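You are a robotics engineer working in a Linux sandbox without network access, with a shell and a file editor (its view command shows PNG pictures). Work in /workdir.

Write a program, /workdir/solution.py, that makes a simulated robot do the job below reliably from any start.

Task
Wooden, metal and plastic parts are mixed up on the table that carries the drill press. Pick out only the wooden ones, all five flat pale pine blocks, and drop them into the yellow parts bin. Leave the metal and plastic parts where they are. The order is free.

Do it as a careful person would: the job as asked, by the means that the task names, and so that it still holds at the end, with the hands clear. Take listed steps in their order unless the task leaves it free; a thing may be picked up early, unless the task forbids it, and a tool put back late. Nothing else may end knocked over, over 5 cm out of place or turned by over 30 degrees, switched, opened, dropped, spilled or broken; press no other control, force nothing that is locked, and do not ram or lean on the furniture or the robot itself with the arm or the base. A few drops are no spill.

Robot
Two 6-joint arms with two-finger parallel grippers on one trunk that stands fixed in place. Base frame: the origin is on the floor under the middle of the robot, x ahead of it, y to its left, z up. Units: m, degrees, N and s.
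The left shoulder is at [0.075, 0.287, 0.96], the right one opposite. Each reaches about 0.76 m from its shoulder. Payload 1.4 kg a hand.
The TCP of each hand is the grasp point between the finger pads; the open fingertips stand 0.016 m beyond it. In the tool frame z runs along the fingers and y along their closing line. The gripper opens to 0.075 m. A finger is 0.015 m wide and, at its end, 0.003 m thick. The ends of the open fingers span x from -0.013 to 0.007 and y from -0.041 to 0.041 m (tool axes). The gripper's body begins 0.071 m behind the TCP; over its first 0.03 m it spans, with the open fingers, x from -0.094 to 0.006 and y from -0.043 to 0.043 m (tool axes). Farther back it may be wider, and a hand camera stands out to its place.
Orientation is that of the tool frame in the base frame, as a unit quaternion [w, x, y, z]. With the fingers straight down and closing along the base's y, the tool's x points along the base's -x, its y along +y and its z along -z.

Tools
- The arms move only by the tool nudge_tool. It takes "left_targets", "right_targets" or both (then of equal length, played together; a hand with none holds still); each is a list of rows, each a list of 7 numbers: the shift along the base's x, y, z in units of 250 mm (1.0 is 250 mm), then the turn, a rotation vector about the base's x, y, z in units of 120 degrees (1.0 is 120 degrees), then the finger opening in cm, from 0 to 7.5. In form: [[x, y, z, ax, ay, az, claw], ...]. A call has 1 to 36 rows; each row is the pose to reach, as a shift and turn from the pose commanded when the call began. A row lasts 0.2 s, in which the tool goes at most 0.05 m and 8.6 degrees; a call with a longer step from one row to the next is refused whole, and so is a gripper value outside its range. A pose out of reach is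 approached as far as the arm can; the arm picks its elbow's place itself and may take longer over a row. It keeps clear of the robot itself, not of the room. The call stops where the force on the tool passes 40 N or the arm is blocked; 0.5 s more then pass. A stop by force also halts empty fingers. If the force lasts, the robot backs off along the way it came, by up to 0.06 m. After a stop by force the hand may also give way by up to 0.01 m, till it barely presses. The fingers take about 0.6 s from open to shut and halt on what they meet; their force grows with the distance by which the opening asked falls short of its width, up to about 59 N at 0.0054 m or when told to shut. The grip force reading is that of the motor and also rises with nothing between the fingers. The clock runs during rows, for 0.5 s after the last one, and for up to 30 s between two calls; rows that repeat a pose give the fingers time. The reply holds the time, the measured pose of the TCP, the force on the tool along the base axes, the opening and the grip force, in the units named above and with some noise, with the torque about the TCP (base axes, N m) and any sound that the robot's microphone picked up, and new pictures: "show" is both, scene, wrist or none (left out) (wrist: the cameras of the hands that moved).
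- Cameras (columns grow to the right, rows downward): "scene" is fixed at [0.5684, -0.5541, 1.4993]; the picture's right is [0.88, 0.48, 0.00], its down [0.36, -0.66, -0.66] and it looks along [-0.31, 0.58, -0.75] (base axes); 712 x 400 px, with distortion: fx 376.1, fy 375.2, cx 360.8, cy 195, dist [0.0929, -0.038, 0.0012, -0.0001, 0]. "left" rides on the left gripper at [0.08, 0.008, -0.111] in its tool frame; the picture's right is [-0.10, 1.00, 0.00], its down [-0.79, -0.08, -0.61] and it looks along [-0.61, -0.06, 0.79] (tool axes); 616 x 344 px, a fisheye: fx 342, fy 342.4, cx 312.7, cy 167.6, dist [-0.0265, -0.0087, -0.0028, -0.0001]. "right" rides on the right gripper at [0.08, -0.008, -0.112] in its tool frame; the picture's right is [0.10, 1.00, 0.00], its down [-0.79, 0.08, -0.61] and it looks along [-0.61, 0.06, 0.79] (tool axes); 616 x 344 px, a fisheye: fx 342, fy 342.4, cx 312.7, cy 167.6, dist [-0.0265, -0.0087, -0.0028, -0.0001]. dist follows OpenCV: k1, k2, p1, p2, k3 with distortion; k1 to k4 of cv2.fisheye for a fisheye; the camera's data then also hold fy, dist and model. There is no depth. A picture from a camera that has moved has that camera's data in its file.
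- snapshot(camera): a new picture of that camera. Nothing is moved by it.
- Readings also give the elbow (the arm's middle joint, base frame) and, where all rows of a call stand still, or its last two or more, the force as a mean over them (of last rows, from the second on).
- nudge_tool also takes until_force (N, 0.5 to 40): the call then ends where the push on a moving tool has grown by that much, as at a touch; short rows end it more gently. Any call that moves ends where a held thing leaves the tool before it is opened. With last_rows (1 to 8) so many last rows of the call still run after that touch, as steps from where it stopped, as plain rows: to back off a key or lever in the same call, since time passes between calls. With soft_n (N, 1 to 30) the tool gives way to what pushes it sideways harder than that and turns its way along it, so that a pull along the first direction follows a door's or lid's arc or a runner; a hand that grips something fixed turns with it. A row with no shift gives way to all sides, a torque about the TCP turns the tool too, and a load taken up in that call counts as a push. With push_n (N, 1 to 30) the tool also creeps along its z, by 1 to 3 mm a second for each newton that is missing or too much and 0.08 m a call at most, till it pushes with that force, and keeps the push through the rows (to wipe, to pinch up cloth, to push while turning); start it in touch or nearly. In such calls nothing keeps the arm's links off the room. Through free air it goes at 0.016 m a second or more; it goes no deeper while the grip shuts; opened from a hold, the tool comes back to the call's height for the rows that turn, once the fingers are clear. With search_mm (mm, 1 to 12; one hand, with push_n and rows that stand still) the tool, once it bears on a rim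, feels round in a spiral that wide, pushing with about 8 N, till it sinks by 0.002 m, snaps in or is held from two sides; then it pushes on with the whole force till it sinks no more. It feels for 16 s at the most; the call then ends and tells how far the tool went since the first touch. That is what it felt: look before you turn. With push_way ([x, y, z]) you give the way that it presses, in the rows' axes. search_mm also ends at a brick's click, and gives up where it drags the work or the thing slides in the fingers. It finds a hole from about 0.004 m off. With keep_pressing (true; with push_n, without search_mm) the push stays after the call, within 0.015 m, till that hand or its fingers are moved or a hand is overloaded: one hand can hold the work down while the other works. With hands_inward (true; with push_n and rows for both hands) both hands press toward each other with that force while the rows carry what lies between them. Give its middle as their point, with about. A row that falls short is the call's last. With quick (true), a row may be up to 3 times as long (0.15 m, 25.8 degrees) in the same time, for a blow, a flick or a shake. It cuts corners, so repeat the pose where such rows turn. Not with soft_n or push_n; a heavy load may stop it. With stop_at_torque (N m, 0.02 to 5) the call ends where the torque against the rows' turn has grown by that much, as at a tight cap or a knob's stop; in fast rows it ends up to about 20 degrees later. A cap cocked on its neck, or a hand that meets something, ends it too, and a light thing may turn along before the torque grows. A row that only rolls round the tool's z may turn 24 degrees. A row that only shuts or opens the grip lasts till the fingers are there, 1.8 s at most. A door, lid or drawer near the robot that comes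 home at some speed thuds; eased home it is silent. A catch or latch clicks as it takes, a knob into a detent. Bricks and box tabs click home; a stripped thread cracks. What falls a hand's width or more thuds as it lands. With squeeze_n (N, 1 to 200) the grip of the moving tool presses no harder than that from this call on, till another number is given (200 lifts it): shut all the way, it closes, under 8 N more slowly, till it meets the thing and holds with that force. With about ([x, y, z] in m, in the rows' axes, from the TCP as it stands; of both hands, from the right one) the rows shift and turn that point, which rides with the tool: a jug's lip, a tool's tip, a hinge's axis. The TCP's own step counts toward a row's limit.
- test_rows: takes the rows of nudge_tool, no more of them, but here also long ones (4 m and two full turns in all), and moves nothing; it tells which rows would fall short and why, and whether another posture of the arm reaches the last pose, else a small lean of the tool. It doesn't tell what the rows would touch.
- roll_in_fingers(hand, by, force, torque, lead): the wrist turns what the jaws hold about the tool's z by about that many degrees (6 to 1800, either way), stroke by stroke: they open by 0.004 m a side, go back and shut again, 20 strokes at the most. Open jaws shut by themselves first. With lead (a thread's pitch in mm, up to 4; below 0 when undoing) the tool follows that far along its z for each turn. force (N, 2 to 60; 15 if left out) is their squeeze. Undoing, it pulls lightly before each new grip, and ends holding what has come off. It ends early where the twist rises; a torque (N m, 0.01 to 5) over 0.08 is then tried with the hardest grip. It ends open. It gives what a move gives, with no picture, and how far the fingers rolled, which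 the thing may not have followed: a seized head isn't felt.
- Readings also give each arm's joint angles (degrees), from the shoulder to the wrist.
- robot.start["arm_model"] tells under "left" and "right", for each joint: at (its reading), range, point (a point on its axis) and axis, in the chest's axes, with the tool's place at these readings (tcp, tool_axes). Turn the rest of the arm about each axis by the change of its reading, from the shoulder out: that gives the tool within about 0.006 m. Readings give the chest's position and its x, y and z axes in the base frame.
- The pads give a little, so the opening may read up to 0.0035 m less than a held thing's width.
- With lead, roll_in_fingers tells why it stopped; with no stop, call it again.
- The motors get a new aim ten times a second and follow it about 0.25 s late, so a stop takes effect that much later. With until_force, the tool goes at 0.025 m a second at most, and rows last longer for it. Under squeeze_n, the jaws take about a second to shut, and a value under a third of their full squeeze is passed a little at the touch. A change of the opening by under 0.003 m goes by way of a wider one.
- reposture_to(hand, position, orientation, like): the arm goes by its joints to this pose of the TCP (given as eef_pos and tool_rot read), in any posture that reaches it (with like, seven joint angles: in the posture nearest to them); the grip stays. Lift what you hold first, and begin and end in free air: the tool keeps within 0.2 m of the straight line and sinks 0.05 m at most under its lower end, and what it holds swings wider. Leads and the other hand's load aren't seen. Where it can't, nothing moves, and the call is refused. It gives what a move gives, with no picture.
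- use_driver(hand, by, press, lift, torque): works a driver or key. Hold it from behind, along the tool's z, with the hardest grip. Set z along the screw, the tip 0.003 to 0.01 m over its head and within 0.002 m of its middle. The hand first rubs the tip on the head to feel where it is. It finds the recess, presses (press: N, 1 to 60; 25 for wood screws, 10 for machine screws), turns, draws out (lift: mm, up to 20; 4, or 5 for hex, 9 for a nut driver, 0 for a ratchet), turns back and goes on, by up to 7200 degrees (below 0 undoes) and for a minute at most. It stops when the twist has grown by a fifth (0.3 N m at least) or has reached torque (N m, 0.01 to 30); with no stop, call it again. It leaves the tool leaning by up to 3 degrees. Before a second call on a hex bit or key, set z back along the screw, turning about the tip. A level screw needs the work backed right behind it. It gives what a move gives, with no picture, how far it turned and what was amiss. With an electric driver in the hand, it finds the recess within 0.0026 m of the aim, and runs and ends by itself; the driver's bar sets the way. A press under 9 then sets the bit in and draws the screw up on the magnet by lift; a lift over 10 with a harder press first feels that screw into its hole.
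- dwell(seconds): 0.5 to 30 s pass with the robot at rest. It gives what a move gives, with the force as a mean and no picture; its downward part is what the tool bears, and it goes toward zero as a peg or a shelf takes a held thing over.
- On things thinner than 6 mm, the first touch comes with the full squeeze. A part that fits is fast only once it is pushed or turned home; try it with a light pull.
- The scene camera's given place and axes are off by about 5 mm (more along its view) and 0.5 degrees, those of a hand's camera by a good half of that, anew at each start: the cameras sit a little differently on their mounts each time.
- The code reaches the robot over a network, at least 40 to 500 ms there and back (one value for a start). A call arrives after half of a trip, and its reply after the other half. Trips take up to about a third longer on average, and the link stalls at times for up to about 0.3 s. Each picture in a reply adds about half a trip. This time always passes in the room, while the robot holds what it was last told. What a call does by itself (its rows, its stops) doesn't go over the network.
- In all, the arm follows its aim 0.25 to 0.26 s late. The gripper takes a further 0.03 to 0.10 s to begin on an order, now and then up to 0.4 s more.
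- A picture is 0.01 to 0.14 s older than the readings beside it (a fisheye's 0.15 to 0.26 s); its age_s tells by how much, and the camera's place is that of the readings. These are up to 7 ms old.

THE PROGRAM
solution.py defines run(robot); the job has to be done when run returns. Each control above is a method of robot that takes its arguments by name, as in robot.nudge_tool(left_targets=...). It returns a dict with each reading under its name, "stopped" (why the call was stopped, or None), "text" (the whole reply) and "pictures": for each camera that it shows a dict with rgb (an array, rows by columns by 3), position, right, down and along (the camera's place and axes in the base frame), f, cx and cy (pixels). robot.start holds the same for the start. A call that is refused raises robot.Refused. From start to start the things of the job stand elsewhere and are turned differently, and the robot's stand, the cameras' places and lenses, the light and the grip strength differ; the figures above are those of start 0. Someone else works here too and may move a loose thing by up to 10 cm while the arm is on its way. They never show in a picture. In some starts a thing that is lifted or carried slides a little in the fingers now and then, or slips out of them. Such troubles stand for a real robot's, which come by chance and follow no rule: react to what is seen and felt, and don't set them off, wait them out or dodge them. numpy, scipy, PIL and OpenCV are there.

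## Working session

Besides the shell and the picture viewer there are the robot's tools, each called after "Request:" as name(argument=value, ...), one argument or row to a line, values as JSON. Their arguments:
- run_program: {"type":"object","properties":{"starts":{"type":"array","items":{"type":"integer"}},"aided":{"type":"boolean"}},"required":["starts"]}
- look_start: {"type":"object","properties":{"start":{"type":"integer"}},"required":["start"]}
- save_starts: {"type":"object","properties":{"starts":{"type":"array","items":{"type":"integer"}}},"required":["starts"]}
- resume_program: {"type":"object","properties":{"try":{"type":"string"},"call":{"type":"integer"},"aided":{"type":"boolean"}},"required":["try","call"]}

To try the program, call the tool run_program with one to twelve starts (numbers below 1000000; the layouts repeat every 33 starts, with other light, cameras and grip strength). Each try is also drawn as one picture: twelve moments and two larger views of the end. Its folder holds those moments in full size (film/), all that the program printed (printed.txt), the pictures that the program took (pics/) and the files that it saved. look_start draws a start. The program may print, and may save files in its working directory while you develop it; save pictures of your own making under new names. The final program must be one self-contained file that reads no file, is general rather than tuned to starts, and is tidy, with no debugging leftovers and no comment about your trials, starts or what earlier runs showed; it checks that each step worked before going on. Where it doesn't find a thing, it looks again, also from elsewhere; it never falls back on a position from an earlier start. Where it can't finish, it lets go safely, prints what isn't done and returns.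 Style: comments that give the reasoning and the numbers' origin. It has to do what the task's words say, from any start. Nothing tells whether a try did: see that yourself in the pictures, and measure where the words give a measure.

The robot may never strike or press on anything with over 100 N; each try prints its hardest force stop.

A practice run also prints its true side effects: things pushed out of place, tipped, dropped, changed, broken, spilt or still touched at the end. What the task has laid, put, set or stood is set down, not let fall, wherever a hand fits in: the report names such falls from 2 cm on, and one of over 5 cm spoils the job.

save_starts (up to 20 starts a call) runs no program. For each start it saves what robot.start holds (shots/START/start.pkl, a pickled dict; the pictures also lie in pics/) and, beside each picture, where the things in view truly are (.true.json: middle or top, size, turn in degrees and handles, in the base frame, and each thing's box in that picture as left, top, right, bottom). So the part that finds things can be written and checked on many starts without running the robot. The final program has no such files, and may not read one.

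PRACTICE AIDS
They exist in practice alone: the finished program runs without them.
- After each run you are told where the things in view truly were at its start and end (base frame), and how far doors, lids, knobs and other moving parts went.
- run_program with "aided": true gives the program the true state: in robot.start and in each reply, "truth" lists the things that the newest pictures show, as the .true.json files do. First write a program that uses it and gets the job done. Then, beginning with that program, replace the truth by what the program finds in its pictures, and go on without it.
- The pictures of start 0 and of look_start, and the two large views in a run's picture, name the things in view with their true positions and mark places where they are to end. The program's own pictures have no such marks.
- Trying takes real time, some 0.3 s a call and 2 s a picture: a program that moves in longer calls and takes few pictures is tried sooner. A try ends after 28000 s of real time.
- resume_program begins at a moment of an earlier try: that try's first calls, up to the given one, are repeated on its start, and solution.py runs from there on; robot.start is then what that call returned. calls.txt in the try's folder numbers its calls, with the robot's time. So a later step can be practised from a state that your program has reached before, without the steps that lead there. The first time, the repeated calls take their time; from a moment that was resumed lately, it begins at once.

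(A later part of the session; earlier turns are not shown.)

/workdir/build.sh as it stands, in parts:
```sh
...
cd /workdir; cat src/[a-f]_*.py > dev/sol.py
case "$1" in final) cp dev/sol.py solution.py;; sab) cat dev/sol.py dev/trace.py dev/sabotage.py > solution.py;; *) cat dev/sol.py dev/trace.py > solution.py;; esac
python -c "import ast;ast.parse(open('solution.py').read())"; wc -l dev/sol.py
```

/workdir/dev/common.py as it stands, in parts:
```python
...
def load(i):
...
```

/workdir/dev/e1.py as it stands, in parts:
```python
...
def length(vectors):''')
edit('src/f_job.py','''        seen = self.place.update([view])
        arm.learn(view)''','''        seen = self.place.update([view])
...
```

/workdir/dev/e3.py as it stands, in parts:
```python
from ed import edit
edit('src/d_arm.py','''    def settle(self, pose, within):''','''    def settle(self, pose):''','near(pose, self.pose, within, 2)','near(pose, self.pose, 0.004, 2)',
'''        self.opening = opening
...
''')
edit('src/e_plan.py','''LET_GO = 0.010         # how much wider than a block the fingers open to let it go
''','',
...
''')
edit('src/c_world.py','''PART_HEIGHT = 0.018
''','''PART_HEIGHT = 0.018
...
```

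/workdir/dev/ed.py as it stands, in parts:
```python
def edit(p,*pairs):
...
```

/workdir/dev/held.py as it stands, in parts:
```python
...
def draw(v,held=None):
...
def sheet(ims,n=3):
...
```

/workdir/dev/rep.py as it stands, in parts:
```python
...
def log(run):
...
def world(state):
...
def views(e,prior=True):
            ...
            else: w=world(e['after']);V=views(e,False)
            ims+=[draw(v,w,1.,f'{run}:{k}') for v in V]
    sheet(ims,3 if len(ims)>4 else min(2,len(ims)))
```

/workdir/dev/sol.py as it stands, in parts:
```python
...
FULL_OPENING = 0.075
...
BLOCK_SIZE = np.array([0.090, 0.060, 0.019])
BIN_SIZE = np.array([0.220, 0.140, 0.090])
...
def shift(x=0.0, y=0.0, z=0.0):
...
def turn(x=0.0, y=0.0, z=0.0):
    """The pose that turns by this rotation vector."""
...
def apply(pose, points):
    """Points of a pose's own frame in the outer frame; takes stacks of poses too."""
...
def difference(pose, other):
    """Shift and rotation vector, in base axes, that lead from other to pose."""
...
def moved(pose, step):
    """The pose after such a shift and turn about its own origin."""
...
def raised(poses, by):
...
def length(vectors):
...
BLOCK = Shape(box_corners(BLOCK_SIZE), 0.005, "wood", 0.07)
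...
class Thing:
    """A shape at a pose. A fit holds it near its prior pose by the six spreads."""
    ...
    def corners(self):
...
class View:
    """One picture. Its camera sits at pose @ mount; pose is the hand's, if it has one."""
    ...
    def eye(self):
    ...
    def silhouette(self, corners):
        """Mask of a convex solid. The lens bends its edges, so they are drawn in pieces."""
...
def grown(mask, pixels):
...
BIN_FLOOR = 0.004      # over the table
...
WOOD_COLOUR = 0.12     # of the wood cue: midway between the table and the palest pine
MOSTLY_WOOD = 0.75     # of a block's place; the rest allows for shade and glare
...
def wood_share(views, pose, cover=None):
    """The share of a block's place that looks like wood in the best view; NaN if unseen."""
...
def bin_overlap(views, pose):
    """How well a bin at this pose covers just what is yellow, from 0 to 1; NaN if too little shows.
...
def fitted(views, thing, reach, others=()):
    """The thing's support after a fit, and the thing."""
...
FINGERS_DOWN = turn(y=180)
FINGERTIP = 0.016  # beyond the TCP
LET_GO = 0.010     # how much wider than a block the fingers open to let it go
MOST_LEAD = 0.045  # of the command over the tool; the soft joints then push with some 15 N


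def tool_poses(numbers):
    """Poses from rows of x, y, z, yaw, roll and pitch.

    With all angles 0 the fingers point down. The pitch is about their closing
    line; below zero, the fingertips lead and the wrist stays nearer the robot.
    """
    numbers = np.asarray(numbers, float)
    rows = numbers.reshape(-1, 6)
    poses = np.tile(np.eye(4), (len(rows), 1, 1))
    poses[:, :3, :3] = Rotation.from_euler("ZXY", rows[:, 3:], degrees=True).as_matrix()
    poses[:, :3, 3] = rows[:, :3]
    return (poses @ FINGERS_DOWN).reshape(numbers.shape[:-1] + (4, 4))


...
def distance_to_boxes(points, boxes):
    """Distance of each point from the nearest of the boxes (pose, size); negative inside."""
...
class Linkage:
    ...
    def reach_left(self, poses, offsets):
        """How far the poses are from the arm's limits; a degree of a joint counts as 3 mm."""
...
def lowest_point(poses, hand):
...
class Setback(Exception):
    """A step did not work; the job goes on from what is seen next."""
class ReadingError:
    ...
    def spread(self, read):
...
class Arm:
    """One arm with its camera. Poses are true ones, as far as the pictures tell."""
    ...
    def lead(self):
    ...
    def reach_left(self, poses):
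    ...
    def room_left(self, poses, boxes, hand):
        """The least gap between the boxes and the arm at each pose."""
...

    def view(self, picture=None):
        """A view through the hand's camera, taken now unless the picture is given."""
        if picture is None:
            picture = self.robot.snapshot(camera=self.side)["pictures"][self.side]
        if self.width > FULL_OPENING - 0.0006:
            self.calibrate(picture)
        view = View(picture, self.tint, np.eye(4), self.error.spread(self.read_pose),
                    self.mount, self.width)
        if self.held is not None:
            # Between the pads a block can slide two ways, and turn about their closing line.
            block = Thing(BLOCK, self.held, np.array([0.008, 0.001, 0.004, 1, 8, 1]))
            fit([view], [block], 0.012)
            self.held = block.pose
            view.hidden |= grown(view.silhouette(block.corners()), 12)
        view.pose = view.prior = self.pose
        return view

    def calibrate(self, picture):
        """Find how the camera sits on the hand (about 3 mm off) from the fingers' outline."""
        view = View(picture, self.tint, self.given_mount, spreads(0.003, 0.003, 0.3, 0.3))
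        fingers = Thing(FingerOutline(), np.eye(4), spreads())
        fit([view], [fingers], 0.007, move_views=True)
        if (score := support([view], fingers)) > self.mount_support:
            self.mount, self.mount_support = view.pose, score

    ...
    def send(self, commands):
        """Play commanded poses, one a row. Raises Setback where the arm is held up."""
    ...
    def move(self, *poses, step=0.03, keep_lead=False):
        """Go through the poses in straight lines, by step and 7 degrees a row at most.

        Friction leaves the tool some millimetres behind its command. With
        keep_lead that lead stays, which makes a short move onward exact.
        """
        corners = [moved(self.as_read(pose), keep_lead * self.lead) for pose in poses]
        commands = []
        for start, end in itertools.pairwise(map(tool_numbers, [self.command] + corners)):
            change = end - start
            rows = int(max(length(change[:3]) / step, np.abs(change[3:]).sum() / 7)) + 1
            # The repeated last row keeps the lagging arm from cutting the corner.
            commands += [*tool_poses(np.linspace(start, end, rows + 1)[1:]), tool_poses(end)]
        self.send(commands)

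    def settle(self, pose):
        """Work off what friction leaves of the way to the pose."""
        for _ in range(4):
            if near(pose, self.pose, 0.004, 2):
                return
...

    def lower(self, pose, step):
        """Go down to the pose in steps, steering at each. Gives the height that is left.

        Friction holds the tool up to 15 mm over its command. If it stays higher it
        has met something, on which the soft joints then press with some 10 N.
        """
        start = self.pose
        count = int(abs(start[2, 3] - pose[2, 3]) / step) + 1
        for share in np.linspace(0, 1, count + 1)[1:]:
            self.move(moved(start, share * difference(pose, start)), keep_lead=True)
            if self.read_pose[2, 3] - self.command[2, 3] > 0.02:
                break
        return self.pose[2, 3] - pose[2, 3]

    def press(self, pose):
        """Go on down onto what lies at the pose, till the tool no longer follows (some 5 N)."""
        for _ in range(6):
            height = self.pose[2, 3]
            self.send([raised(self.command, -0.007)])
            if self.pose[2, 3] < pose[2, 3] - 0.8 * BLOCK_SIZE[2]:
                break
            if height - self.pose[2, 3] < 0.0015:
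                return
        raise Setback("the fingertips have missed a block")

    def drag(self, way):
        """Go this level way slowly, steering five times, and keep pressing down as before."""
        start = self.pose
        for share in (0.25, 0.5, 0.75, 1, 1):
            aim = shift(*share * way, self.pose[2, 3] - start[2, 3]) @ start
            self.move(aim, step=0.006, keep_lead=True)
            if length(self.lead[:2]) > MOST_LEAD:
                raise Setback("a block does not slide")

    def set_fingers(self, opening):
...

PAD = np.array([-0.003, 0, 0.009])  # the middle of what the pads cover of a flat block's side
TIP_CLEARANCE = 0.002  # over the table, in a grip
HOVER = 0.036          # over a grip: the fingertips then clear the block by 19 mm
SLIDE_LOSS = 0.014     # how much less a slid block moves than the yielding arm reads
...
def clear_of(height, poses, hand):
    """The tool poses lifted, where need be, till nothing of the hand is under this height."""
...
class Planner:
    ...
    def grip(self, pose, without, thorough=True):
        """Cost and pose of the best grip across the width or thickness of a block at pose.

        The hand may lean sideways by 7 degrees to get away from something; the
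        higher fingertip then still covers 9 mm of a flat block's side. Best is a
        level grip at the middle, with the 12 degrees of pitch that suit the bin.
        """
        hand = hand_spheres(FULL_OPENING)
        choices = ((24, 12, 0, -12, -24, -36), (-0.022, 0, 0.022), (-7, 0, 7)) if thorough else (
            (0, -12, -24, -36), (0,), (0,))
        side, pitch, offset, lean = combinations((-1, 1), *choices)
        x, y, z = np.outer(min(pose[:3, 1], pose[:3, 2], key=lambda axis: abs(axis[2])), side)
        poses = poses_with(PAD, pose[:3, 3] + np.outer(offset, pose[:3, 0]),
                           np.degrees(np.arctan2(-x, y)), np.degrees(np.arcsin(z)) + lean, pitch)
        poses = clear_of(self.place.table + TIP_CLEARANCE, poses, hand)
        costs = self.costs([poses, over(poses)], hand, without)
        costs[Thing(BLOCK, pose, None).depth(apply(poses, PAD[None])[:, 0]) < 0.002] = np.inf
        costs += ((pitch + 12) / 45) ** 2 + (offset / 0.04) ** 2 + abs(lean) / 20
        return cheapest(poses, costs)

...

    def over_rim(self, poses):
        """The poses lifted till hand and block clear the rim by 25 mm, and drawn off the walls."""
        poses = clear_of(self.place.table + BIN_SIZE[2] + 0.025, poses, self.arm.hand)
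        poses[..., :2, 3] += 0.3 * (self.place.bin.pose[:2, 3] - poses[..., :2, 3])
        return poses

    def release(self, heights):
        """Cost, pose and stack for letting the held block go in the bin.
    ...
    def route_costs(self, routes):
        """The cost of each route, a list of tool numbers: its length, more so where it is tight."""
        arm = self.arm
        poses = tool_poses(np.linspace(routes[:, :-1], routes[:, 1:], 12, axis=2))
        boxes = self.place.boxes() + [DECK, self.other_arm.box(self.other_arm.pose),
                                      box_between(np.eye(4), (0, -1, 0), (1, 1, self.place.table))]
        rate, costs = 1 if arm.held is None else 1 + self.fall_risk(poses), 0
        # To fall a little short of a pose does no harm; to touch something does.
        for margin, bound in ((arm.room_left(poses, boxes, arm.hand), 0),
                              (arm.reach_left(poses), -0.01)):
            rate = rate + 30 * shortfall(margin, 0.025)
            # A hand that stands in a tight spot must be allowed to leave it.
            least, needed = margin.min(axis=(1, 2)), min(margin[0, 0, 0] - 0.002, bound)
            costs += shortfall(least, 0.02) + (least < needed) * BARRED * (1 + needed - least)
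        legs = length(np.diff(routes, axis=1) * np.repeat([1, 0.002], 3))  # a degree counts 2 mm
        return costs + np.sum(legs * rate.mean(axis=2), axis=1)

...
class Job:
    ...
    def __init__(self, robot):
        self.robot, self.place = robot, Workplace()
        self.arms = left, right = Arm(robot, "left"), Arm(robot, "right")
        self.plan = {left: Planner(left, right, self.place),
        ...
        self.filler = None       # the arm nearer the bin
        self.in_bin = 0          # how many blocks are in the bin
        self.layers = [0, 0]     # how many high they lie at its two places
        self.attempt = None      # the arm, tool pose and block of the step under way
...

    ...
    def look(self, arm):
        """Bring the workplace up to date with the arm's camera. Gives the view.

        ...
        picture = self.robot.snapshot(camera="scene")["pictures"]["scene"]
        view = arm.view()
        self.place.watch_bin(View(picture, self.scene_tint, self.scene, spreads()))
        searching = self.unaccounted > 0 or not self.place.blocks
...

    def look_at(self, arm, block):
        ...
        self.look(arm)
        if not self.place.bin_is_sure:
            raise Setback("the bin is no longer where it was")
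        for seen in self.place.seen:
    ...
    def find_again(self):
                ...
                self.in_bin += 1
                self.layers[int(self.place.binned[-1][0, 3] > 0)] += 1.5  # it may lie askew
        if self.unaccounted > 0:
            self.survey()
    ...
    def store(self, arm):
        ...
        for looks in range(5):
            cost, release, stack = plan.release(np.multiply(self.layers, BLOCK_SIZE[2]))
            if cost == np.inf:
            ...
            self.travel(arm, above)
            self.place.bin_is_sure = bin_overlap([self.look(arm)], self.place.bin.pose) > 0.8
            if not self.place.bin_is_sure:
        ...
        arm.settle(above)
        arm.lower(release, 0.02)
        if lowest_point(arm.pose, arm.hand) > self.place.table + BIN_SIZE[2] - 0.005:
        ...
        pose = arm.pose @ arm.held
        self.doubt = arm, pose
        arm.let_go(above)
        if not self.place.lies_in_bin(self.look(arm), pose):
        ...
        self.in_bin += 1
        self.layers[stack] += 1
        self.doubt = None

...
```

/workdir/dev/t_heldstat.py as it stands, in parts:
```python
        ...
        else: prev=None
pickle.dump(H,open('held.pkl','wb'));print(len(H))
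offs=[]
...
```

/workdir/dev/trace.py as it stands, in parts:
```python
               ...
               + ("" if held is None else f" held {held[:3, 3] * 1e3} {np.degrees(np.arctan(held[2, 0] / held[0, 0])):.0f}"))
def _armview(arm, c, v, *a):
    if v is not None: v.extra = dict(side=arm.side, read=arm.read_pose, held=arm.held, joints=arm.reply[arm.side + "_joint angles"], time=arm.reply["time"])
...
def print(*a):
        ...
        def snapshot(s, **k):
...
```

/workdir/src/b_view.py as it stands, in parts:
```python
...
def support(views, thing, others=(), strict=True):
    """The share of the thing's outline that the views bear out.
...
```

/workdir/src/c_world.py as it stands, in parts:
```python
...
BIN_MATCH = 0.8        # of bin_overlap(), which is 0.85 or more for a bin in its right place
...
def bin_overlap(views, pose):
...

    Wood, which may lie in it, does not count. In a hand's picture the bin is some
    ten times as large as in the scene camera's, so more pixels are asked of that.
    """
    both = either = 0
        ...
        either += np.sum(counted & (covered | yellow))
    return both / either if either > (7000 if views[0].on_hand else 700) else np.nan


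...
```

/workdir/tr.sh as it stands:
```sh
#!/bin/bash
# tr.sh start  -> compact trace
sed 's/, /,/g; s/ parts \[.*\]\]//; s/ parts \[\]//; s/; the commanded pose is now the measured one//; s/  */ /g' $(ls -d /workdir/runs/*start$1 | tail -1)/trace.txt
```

```bash
cd /workdir/dev; export OPENBLAS_NUM_THREADS=1; cat > t_h2.py <<'E'
import pickle
from sol import *
H=pickle.load(open('held.pkl','rb'));R={}
for run,k,v,prev in H:
    if run[:3] in('016','018','014') and v['opening']>.04 and not('140' in run and k>5):
        h=v['held'];n=h[:3,2]*np.sign(h[2,2]);tip=np.array([[-.005,0,.016],[.007,0,.016]])
        cover=((tip-h[:3,3])@n).max()+.0095
        R.setdefault(run,[]).append(('' if prev is None else '>')+f"{cover*1e3:.0f}")
for r,x in R.items(): print(r,' '.join(x).replace(' >','>'))
E
python t_h2.py; python held.py 138:4,5 015_start1:4 112:9,10 141:4 139:16,17 012_start114:37
```

```text
014_start10 20>19 18 18>18 16 18>18 15 18>18 16 17>17
014_start101 14>16 18>14 16 18>19 18 18>19 9>9>9
014_start106 16>13 16>16 20>17 12 18>18 15 18>14
014_start15 18>17 13>15 17>17 16 17>17 18 18>19
016_start107 19>16 18>19 16>17 16 19>19 15 19>19
016_start108 12>11>12>12 20 19>19 19>14 19 19>17 18 14>14
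016_start110 19>17 19>19 17>18 18 16>16 16 18>19
016_start111 19>19 17>17 12 18>18 19 16>16 17 18>18
016_start112 16>18 21>15 18 13>13 18 18>18 11>12
016_start113 13>15 18>18 15>16 16 16>17 15 19>20
016_start116 18>14 15>15 16>14 17 18>19 18 15>15
016_start117 19>16 20>17 17>17 19 19>19 13 16>17
016_start118 16>16 17>16 18>18 18 17>17 17 18>18
016_start132 15>17 19>19 18>18 15 14>14 16 17>18
016_start134 16>18 16>12 16 18>19 17 18>19 11>12
016_start135 18>19 11>14 12>13 16>16 17 17>17
018_start136 16>16 17 16>17 14>15>15>14>14>14>14>14>14>14>14>14>14>14>14>14>14>14>14>15 15 17>17 18 17>18
018_start137 17>15 17>9 15>11 16 16>16 17 16>17
018_start138 20>20 18>18 17>21 14 17>17 15 16>16
018_start139 18>16 19>18 24>18 11 19 19>19 15 17>17
018_start140 19>16
018_start141 12 21 16>14 20>19 16 16>16 18 17>17
018_start142 19>18 16 15 21>16 16 17>12 17 17>17 11>15
018_start143 20>16 15>15 21>15 19 16>11 16 18>16
018_start144 17>15 12 18>18 19>20 18 19>19 19>19
018_start145 17>17 15>15 17>19 18 16>16 19 17>18
018_start146 13>15 18>18 18>18 17 18 19>19 14 15 17>18
018_start147 17>12>12 13>13>13>13>13>13>13>13>13>13>13>13>13>13>13>13>13>13>13>13 24>20 15 18>18 18 18>19
```

View /workdir/pics/z.png

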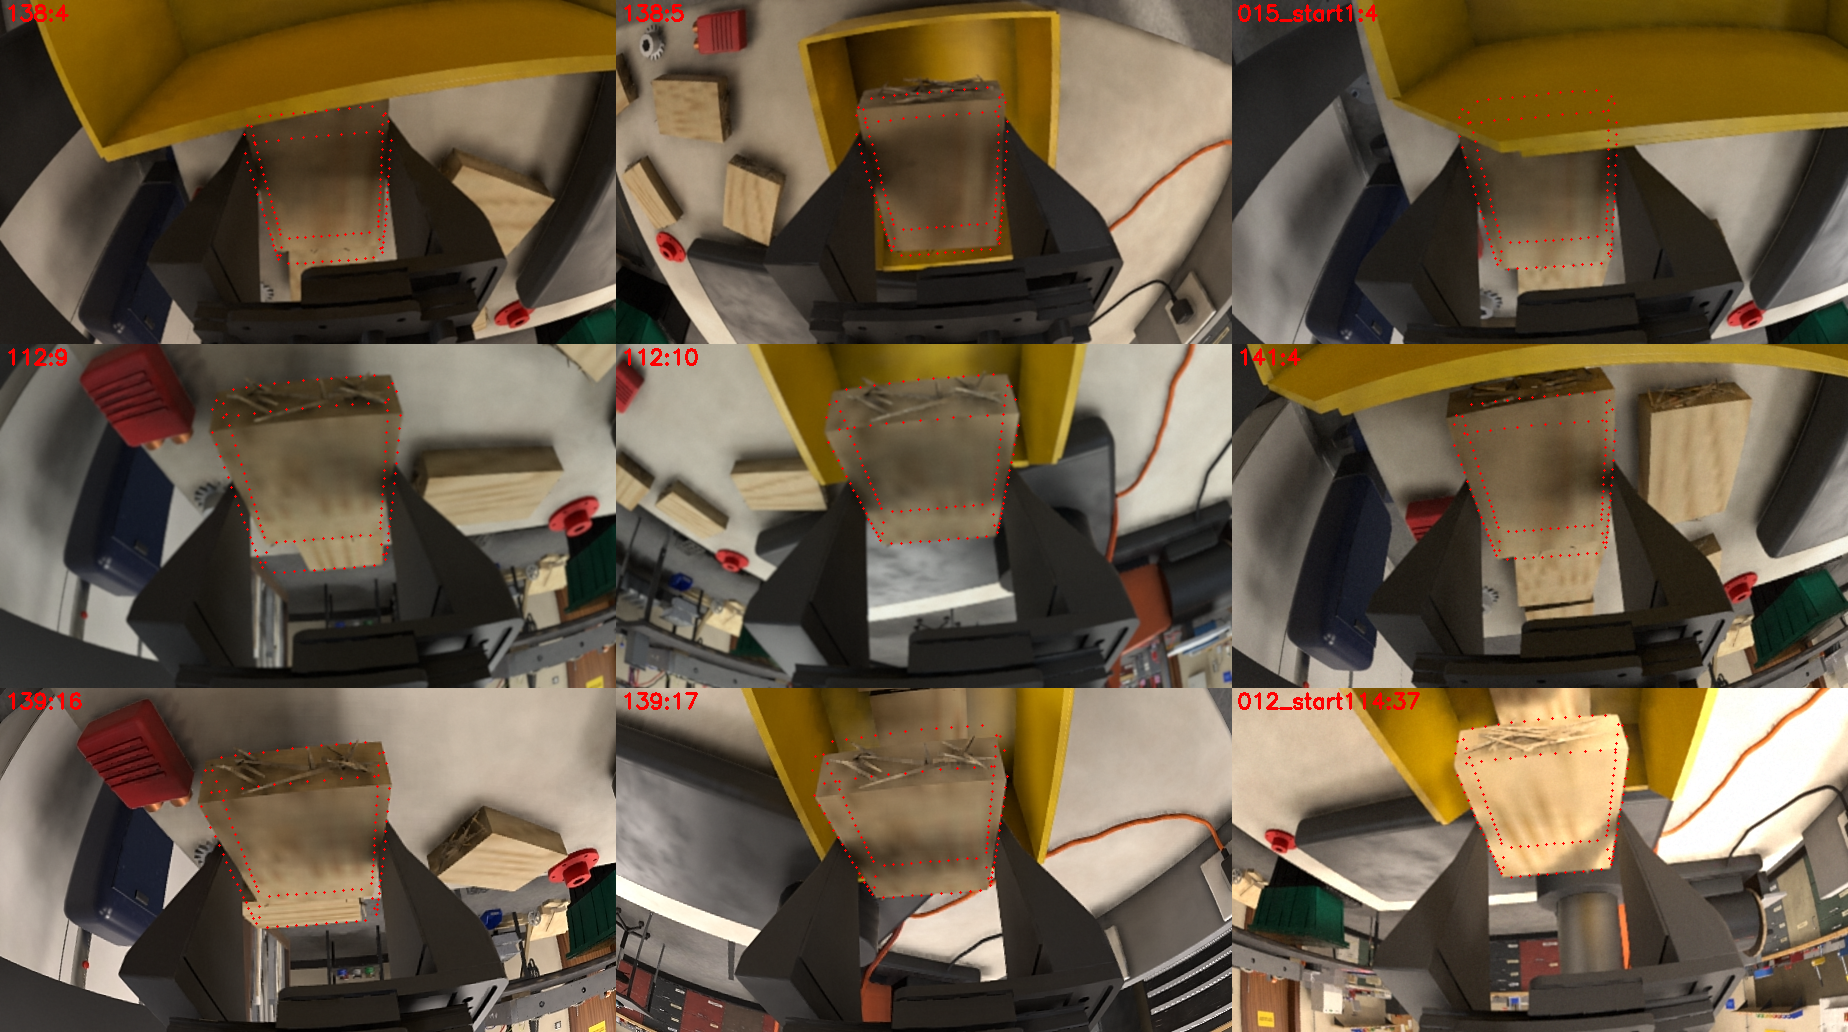

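```bash
cd /workdir; for s in 136 147; do ./tr.sh $s | sed 's/seen .* marks/marks/; s/ F \[.*//' | grep -B4 -A4 "not seen under" | cut -c1-130 | (head -24; echo ...; tail -14); echo; done; cd dev; export OPENBLAS_NUM_THREADS=1; cat > t_ov.py <<'E'
from rep import *
import re
for d in sorted(glob.glob('../runs/01[68]_*')):
    run=d[8:];out=[];on=False
    for m in open(d+'/trace.txt'):
        if m[:1].isalpha(): on=m.startswith('STORE')
        if on and 'held' in m and (g:=re.match(r' look (\d+)',m)):
            e=log(run)[int(g[1])];w=world(e['after']);V=views(e,False);out.append(f"{g[1]}:{bin_overlap(V,w.bin.pose):.2f}/{support(V,w.bin,strict=False):.2f}/{(V[0].is_yellow&~V[0].hidden).sum()//1000}k")
    if '140' not in run: print(run,*out)
E
python t_ov.py
```

```text
 190.0 l n 2 at [366,-159,764,-96,-1,-35] lag [-4,5,-14]
STORE ['left']
 196.2 l n25 at [387,106,834,-1,1,-36] lag [-3,-1,-3]
 look 21 corr [-1.1 0.5 3.3 -0.3 -0. -0.2] marks [(416,107,-1),(654,19,89)] held [20.2 -0.2 0.2] -36
SETBACK ('the bin is not seen under the hand',)
 SCENE bin (416,107,-1) sure False
 look 22 corr [-0.1 0.2 0.1 -0. -0. -0. ] marks [(416,107,-1),(654,19,89)] held [20.2 -0.2 0.2] -36
 201.8 l n13 at [332,199,977,-25,0,-28] lag [2,-1,-2]
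 SCENE bin (416,107,-1) sure False
--
 look 26 corr [ 0.1 -0.1 0.1 0.4 0. -0. ] marks [(416,107,-1),(654,19,89)] held [20.4 -0.1 0.3] -36
STORE ['left']
 222.7 l n13 at [395,106,847,0,0,-18] lag [2,-1,3]
 look 27 corr [ 0. -1.1 1.3 -0.1 -0.1 0. ] marks [(416,108,-1),(654,19,89)] held [20.3 -0.2 0.1] -36
SETBACK ('the bin is not seen under the hand',)
 SCENE bin (416,108,-1) sure False
 look 28 corr [-0.1 0.1 0.2 0. -0. -0. ] marks [(416,108,-1),(654,19,89)] held [20.3 -0.2 0.1] -36
 228.8 l n14 at [331,199,977,-25,0,-28] lag [1,-1,-2]
 SCENE bin (416,108,-1) sure False
--
 look 32 corr [-0.2 0.3 -0. 0.4 0.1 -0. ] marks [(416,107,0),(654,19,89)] held [20.5 0.1 0.1] -36
STORE ['left']
 250.3 l n15 at [391,111,847,11,0,-6] lag [-1,1,0]
 look 33 corr [ 0.3 -0.1 -2.3 -0.5 -0.4 0. ] marks [(415,107,-1),(654,19,89)] held [20.6 -0. 0.4] -37
...

 100.7 l n 2 at [420,50,781,2,8,-10] lag [-3,3,-9]
STORE ['left']
 105.0 l n14 at [529,179,858,0,0,-25] lag [-2,-2,4]
 look 12 corr [ 1.6 -0.8 0.2 -0.5 -0.2 -0.3] marks [(489,180,0),(754,81,90)] held [17.1 0.2 9.8] -12
SETBACK ('the bin is not seen under the hand',)
 SCENE bin (489,180,0) sure False
 look 13 corr [ 0.2 0.1 -0.2 -0.1 -0. 0. ] marks [(488,180,0),(754,81,90)] held [17.2 0.3 9.9] -12
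 112.7 l n15 at [330,199,984,-25,0,-28] lag [0,-1,0]
 SCENE bin (488,180,0) sure False
--
 look 17 corr [-3.6 -2.2 2.4 0.6 -0. -0.2] marks [(491,181,0),(754,81,90)] held [17.5 0.3 10.1] -11
STORE ['left']
 140.9 l n19 at [523,182,864,11,0,-35] lag [-6,-1,-2]
 look 18 corr [ 0.3 -0. -0. -0.5 -0.2 -0.2] marks [(490,180,-1),(754,81,90)] held [17.4 0.4 10.2] -12
SETBACK ('the bin is not seen under the hand',)
 SCENE bin (490,180,-1) sure False
 look 19 corr [-0. 0. -0.1 -0. -0. -0. ] marks [(490,180,-1),(754,81,90)] held [17.4 0.4 10.1] -12
 148.6 l n16 at [332,199,983,-25,0,-28] lag [2,-1,-1]
 SCENE bin (490,180,-1) sure False
--
 look 23 corr [-3. -2.3 1.8 0.8 -0.1 -0.1] marks [(491,181,0),(754,81,90)] held [17.6 0.2 10.3] -11
STORE ['left']
 177.1 l n20 at [526,180,859,-12,0,-34] lag [-3,0,-7]
 look 24 corr [-2.2 1.4 5.8 0.3 0.2 -0.2] marks [(491,182,-1),(754,81,90)] held [17.4 0.5 10.2] -12
...

016_start107 5:0.99/0.25/31k 10:0.98/0.21/17k 15:0.99/0.30/16k 24:0.99/0.25/15k 36:0.99/0.30/19k
016_start108 7:0.91/0.22/10k 16:0.97/0.18/20k 21:0.98/0.26/17k 30:0.97/0.31/15k 39:0.98/0.26/14k
016_start110 5:0.98/0.15/27k 10:0.99/0.24/18k 15:1.00/0.20/16k 24:0.99/0.34/12k 33:0.99/0.13/15k
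016_start111 5:0.98/0.22/23k 10:0.98/0.27/27k 20:0.98/0.20/18k 29:0.97/0.24/12k 38:0.95/0.20/17k
016_start112 5:0.96/0.10/19k 10:0.99/0.26/14k 19:0.98/0.23/14k 28:0.98/0.24/14k 35:0.99/0.14/14k
016_start113 5:0.99/0.13/17k 12:0.98/0.24/19k 17:0.97/0.17/17k 27:0.97/0.24/14k 37:0.98/0.14/17k
016_start116 5:1.00/0.18/20k 10:1.00/0.21/15k 15:0.97/0.23/14k 24:0.99/0.29/16k 33:0.91/0.31/14k
016_start117 5:0.97/0.20/26k 10:0.99/0.22/15k 17:0.98/0.19/15k 26:0.98/0.26/14k 35:0.98/0.31/12k
016_start118 5:1.00/0.29/22k 13:0.99/0.24/17k 18:0.99/0.37/26k 27:0.96/0.21/16k 36:0.99/0.29/15k
016_start132 5:0.98/0.15/19k 10:0.99/0.26/21k 16:0.98/0.36/17k 25:0.96/0.28/14k 34:0.97/0.17/18k
016_start134 5:0.99/0.11/17k 10:0.98/0.26/11k 19:0.99/0.14/15k 28:0.98/0.25/14k 35:0.95/0.19/15k
016_start135 7:0.99/0.11/21k 12:0.98/0.26/16k 19:0.99/0.14/16k 26:0.99/0.24/13k 35:0.99/0.15/16k
018_start136 7:0.97/0.11/17k 16:0.96/0.24/11k 21:nan/0.15/6k 27:nan/0.10/3k 33:nan/0.18/5k 39:0.87/0.16/7k 49:0.97/0.25/11k 58:0.96/0.24/11k
018_start137 5:0.98/0.12/26k 12:0.99/0.24/15k 17:0.99/0.16/13k 26:0.98/0.24/13k 35:0.99/0.13/15k
018_start138 5:0.96/0.35/20k 10:1.00/0.21/15k 18:0.98/0.26/12k 27:0.97/0.26/12k 36:0.97/0.26/10k
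018_start139 5:0.99/0.29/23k 12:0.97/0.36/25k 17:0.99/0.29/14k 30:0.94/0.31/17k 39:0.96/0.28/15k
018_start141 13:0.99/0.40/20k 22:0.99/0.24/18k 27:0.96/0.27/23k 36:0.98/0.23/14k 45:0.93/0.24/13k
018_start142 7:0.98/0.23/21k 22:0.97/0.34/24k 31:0.97/0.29/19k 40:0.96/0.31/14k 47:0.94/0.26/10k
018_start143 5:0.98/0.13/25k 10:0.99/0.21/15k 15:1.00/0.21/16k 24:0.99/0.31/12k 33:1.00/0.15/15k
018_start144 5:0.99/0.21/18k 18:0.96/0.24/17k 23:0.99/0.18/17k 32:0.97/0.22/12k 39:0.96/0.21/19k
018_start145 5:1.00/0.26/28k 10:0.99/0.24/14k 17:0.99/0.14/16k 26:0.98/0.24/12k 35:0.97/0.15/16k
018_start146 5:0.98/0.09/18k 12:0.97/0.21/20k 17:0.99/0.19/23k 30:0.96/0.16/14k 46:0.98/0.15/17k
018_start147 5:0.99/0.21/17k 6:0.99/0.20/18k 12:nan/0.24/5k 18:nan/0.16/3k 24:nan/0.19/4k 30:0.99/0.28/9k 35:0.97/0.18/12k 45:0.96/0.24/13k 56:0.97/0.19/18k
```

```bash
cd /workdir/dev; export OPENBLAS_NUM_THREADS=1; python - <<'E'
from ed import edit
edit('src/c_world.py',
'''    Wood, which may lie in it, does not count. In a hand's picture the bin is some
    ten times as large as in the scene camera's, so more pixels are asked of that.
''','''    Wood, which may lie in it, does not count. A glimpse is enough to confirm its
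    place, but may be all shade, so it takes three times as much to deny it.
''',
'''    return both / either if either > (7000 if views[0].on_hand else 700) else np.nan
''','''    glimpse = 2400 if views[0].on_hand else 700  # pixels; a tenth of the bin in a good view
    return both / either if either > glimpse * (1 if both > BIN_MATCH * either else 3) else np.nan
''')
E
cd ..; ./build.sh; cd dev; python t_ov.py | grep "136\|147"; python rep.py old 136:21,27,33 147:12,18,24
```

```text
1862 dev/sol.py
018_start136 7:0.97/0.11/17k 16:0.96/0.24/11k 21:0.91/0.15/6k 27:0.97/0.10/3k 33:0.98/0.18/5k 39:0.87/0.16/7k 49:0.97/0.25/11k 58:0.96/0.24/11k
018_start147 5:0.99/0.21/17k 6:0.99/0.20/18k 12:0.98/0.24/5k 18:0.95/0.16/3k 24:0.90/0.19/4k 30:0.99/0.28/9k 35:0.97/0.18/12k 45:0.96/0.24/13k 56:0.97/0.19/18k
```

View /workdir/pics/z.png

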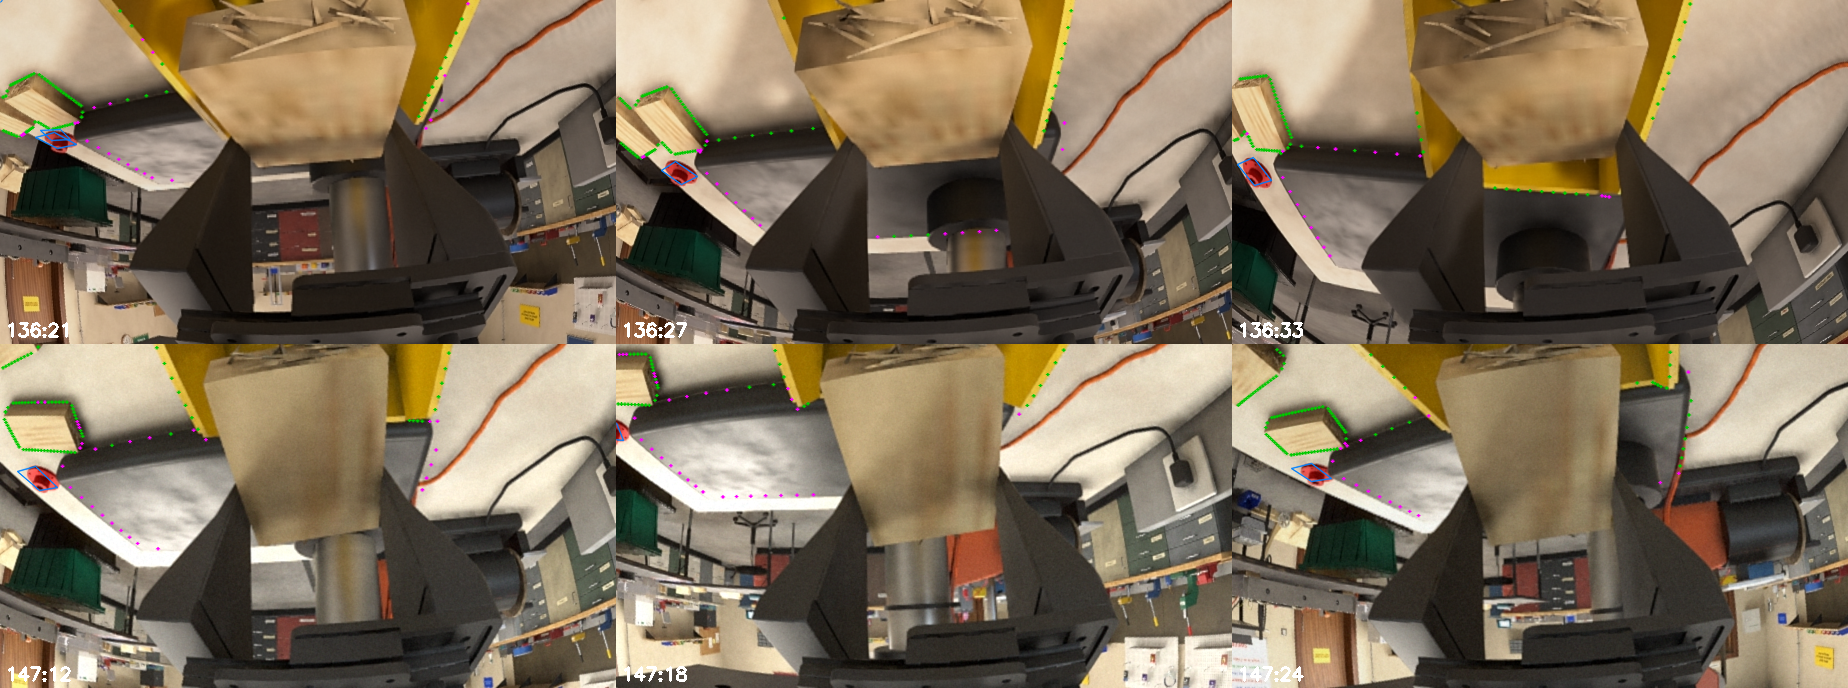

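```bash
cd /workdir/dev; export OPENBLAS_NUM_THREADS=1; python - <<'E'
from ed import edit
edit('src/d_arm.py',
'''MOST_LEAD = 0.045  # of''','''MOST_LEAD = 0.05   # of''',
'''

def tool_poses(numbers):''','''# Between the pads a block can slide two ways, and turn about their closing line.
IN_FINGERS = np.array([0.008, 0.001, 0.004, 1, 8, 1])


def tool_poses(numbers):''',
('''    def view(self, picture=None):''','''    def calibrate('''),
'''    def view(self, picture=None, cover=None):
        """A view through the hand's camera, taken now unless the picture is given.

        The cover is a thing that may stand between the camera and the held block.
        """
        if picture is None:
            picture = self.robot.snapshot(camera=self.side)["pictures"][self.side]
        if self.width > FULL_OPENING - 0.0006:
            self.calibrate(picture)
        view = View(picture, self.tint, self.pose, self.error.spread(self.read_pose),
                    self.mount, self.width)
        if self.held is not None:
            self.follow_held(view, cover)
            view.hidden |= grown(view.silhouette(apply(view.pose @ self.held, BLOCK.corners)), 12)
        return view

    def follow_held(self, view, cover):
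        """See how the block sits in the fingers. If its place is not all wood, it may have swung."""
        guesses = [self.held]
        if wood_share([view], view.pose @ self.held, cover) < MOSTLY_WOOD:
            guesses += [shift(*PAD) @ turn(y=angle) @ shift(*-PAD) @ self.held
                        for angle in range(-100, 101, 10)]
        votes = np.where(view.cues["wood"] > WOOD_COLOUR / 2, 1, -2) * ~view.hidden
        view.pose = np.eye(4)  # the block is fitted in the tool frame
        blocks = [fitted([view], Thing(BLOCK, pose, IN_FINGERS), 0.012)[1] for pose in guesses]
        self.held = max(blocks, key=lambda b: votes[view.silhouette(b.corners())].sum()).pose
        view.pose = view.prior

''',
'''        self.send(commands)

    def settle''','''        self.send(commands)
        if length(self.lead[:3]) > MOST_LEAD:
            self.move(self.pose)
            raise Setback("the hand is held up")

    def settle''',
'''            if length(self.lead[:2]) > MOST_LEAD:
                raise Setback("a block does not slide")
''','',
('''    def lower(self, pose, step):''','''    def press('''),
'''    def lower(self, pose, step):
        """Go down to the pose in steps, steering at each. Gives the height that is left.

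        Friction holds the tool up to 11 mm over its command. If it stays higher and no
        longer follows, it has met something, on which it then presses with under 10 N.
        """
        start = self.pose
        count = int(abs(start[2, 3] - pose[2, 3]) / step) + 1
        for done in range(1, count + 1):
            lag = max(0, -self.lead[2])
            self.move(moved(start, done / count * difference(pose, start)), keep_lead=True)
            if -self.lead[2] > (np.clip(lag + 0.005, 0.012, 0.02) if done > 1 else 0.02):
                break
        return self.pose[2, 3] - pose[2, 3]

''')
edit('src/d_arm.py','''FINGERTIP = 0.016  # beyond the TCP
''','''PAD = np.array([-0.003, 0, 0.009])  # the middle of what the pads cover of a flat block's side
FINGERTIP = 0.016  # beyond the TCP
''')
edit('src/e_plan.py','''PAD = np.array([-0.003, 0, 0.009])  # the middle of what the pads cover of a flat block's side
''','',
'(offset / 0.04) ** 2','(offset / 0.03) ** 2',
('''    def over_rim(self, poses):''','''        poses[..., :2, 3] += 0.3'''),
'''    def swung_down(self, poses):
        """Points 15 mm over where the end of a block that is held off its middle may swing to.

        Kept the usual 25 mm over the rim, they leave a block that hangs down 10 mm.
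        """
        held = self.arm.held
        off = 0 if held is None else abs((PAD - held[:3, 3]) @ held[:3, 0])
        hang = off + BLOCK_SIZE[0] / 2 - 0.015 if off > 0.012 else 0
        return apply(raised(poses, -hang), PAD + np.outer((-0.5, 0.5), [0, self.arm.width, 0]))

    def over_rim(self, poses):
        """The poses lifted till hand and block clear the rim by 25 mm, and drawn off the walls."""
        clear = self.place.table + BIN_SIZE[2] + 0.025
        poses = clear_of(clear, poses, self.arm.hand)
        poses = raised(poses, np.maximum(0, clear - self.swung_down(poses)[..., 2].min(axis=-1)))
''',
'''        for margin, bound in ((arm.room_left(poses, boxes, arm.hand), 0),
                              (arm.reach_left(poses), -0.01)):
''','''        for margin, bound in (room, 0), (arm.reach_left(poses), -0.01):
''',
'''        rate, costs = 1 if arm.held''','''        to_bin = distance_to_boxes(self.swung_down(poses), [(self.place.bin.pose, BIN_SIZE)])
        room = np.minimum(arm.room_left(poses, boxes, arm.hand), to_bin.min(axis=-1))
        rate, costs = 1 if arm.held''')
edit('src/f_job.py',
'''        self.layers = [0, 0]     # how many high they lie at its two places''','''        self.heights = [0, 0]    # how high they lie at its two places''',
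'view = arm.view()\n','view = arm.view(cover=self.place.bin)\n',
'''                self.layers[int(self.place.binned[-1][0, 3] > 0)] += 1.5  # it may lie askew
''','''                stack = int(self.place.binned[-1][0, 3] > 0)
                self.heights[stack] += 1.5 * BLOCK_SIZE[2]  # it may lie askew
''',
'plan.release(np.multiply(self.layers, BLOCK_SIZE[2]))','plan.release(self.heights)',
('''            self.place.bin_is_sure = bin_overlap([self.look(arm)]''','''            if not self.place.bin_is_sure:
                raise Setback("the bin is not seen'''),'''            view = self.look(arm)
            self.place.bin_is_sure = bin_overlap([view], self.place.bin.pose) > BIN_MATCH
''',
('''        arm.lower(release, 0.02)''','''        self.doubt = arm, pose
'''),'''        stopped_short = arm.lower(release, 0.015) > 0.008
        bottom = lowest_point(arm.pose, arm.hand) - self.place.table
        if stopped_short:
            self.heights[stack] = bottom - BIN_FLOOR
        if bottom > BIN_SIZE[2] - 0.005:
            raise Setback("a block does not go into the bin")
        # One that is held across its thickness stays standing on its edge.
        pose, height = arm.pose @ arm.held, BLOCK_SIZE[1] + BLOCK_SIZE[2] - arm.width
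''',
'''        self.layers[stack] += 1
''','''        self.heights[stack] += height
''')
edit('dev/trace.py','def _armview(arm, c, v, *a):','def _armview(arm, c, v, *a, **k):')
E
cd ..; ./build.sh; awk 'length>100{print FILENAME":"FNR": "$0}' src/*.py; grep -n layers src/*.py dev/t_*.py dev/sabotage.py; cd dev; cat > t_h3.py <<'E'
import pickle,glob,sys
from sol import *
import held as hd
from rep import world,log
np.set_printoptions(precision=0,suppress=True,linewidth=200)
H=pickle.load(open('held.pkl','rb'));ims=[];last=None
for run,k,v,prev in H:
    if run[:3]<'012': continue
    V=View({**v['lens'],'rgb':cv2.imdecode(v['lens']['rgb'],1)},v['tint'],v['prior'],v['spread'],v['mount'],v['opening'])
    w=world(log(run)[k]['state'])
    a=Arm.__new__(Arm);a.held=h0=v['held'] if prev is None else last
    s=wood_share([V],V.pose@a.held,w.bin)
    a.follow_held(V,w.bin);last=a.held
    d=difference(a.held,h0)*[1e3,1e3,1e3,1,1,1]
    if not s>.85 or '140' in run and k<14:
        print(run,k,f'{s:.2f}',d[[0,2,4]],a.held[[0,2],3]*1e3,round(np.degrees(np.arctan(a.held[2,0]/a.held[0,0]))))
        if not s>.75 or '140' in run and k in(6,9):
            o=hd.draw({**v,'held':h0},a.held);cv2.putText(o,f'{run}:{k}',(5,20),0,.7,(0,0,255),2);ims.append(o)
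hd.sheet(ims[-9:])
E
python t_h3.py
```

```text
1896 dev/sol.py
src/d_arm.py:270:         """See how the block sits in the fingers. If its place is not all wood, it may have swung."""
012_start109 23 0.61 [ 0. -0.  0.] [-5.  8.] -19
012_start109 24 0.67 [3. 6. 7.] [-2. 14.] -26
012_start109 32 0.69 [ 0. -0.  0.] [-4.  7.] -19
012_start114 32 nan [-1.  0.  0.] [-16.  30.] -37
012_start115 26 nan [ 0. -0.  0.] [-19.  24.] -35
012_start115 27 nan [0. 0. 0.] [-18.  25.] -35
013_start10 25 0.77 [-0. -0. -1.] [-5. 10.] 13
013_start10 26 0.80 [ 0.  0. -0.] [-5. 10.] 13
013_start6 8 0.71 [ 0. -0.  0.] [ 0. 16.] -35
015_start1 73 nan [ 0. -0.  0.] [-4.  9.] -32
015_start16 38 nan [ 0. -0.  0.] [-21.  25.] -35
015_start16 49 0.82 [-0. -0. -0.] [-2. 12.] -34
015_start6 13 nan [-0.  0.  0.] [-2. 12.] -35
015_start9 13 nan [ 0. -0.  0.] [-3.  9.] -33
015_start9 48 nan [ 4. -5. -8.] [-3. 14.] 4
016_start107 36 0.83 [ 0. -0. -0.] [-4. 12.] -35
016_start110 9 nan [-0.  0. -0.] [-4. 13.] -36
016_start112 10 0.84 [ 3.  6. 14.] [ 1. 12.] -24
016_start112 14 nan [ 0. -0.  0.] [-1. 12.] -37
016_start112 28 0.76 [ 1. -1.  1.] [-1. 11.] -36
016_start113 5 0.80 [ 1. -2. -3.] [-1. 10.] 2
016_start116 24 0.75 [ 2.  6. 12.] [-3. 10.] -24
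016_start117 17 0.82 [0. 0. 1.] [-3. 12.] -24
016_start118 17 nan [ 0. -0. -0.] [-21.  25.] -35
016_start118 18 nan [0. 0. 0.] [-21.  25.] -35
016_start132 10 0.85 [-0. -0. -1.] [-4.  8.] -11
016_start134 19 0.79 [ 0. -1. -0.] [-6.  9.] -12
018_start136 11 nan [-0.  0. -0.] [-18.  25.] -36
018_start138 9 nan [ 0. -0.  0.] [-2. 12.] -35
018_start139 17 0.84 [ 7.  6. 10.] [2. 9.] -23
018_start140 4 1.00 [-0. -0. -0.] [-34.   8.] -2
018_start140 5 0.09 [34. 36. 63.] [ 0. 43.] -65
018_start140 6 0.97 [-3.  3. -2.] [-3. 46.] -64
018_start140 7 0.90 [-1.  1. -0.] [-4. 47.] -64
018_start140 8 0.85 [-0.  1. -0.] [-4. 48.] -63
018_start140 9 0.86 [ 1. -0.  0.] [-4. 48.] -64
018_start140 10 1.00 [-1.  1. -0.] [-5. 48.] -63
018_start140 11 0.55 [0. 0. 0.] [-5. 49.] -63
018_start140 12 0.74 [ 0. -0.  0.] [-4. 49.] -64
018_start140 13 0.86 [-0.  0. -0.] [-4. 49.] -63
018_start140 21 0.82 [-0.  1.  0.] [21. 46.] 82
018_start140 27 0.79 [-1.  2.  1.] [21. 47.] 81
018_start140 33 0.66 [-0.  1. -0.] [20. 47.] 81
018_start141 27 nan [1. 0. 1.] [-4. 12.] -36
018_start142 22 0.85 [ 2.  6. 11.] [-0. 12.] -25
018_start142 47 nan [-0. -4. -7.] [-2. 12.] -4
018_start143 15 0.62 [  27.    4. -100.] [21.  7.] -88
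018_start144 18 0.76 [ 0. -0.  1.] [-0. 10.] -24
018_start144 38 0.75 [-0. -0. -0.] [-4. 12.] -35
018_start144 39 0.42 [ 0. -0. -0.] [-4. 12.] -35
018_start147 4 nan [ 0. -0.  0.] [-1. 12.] -36
```

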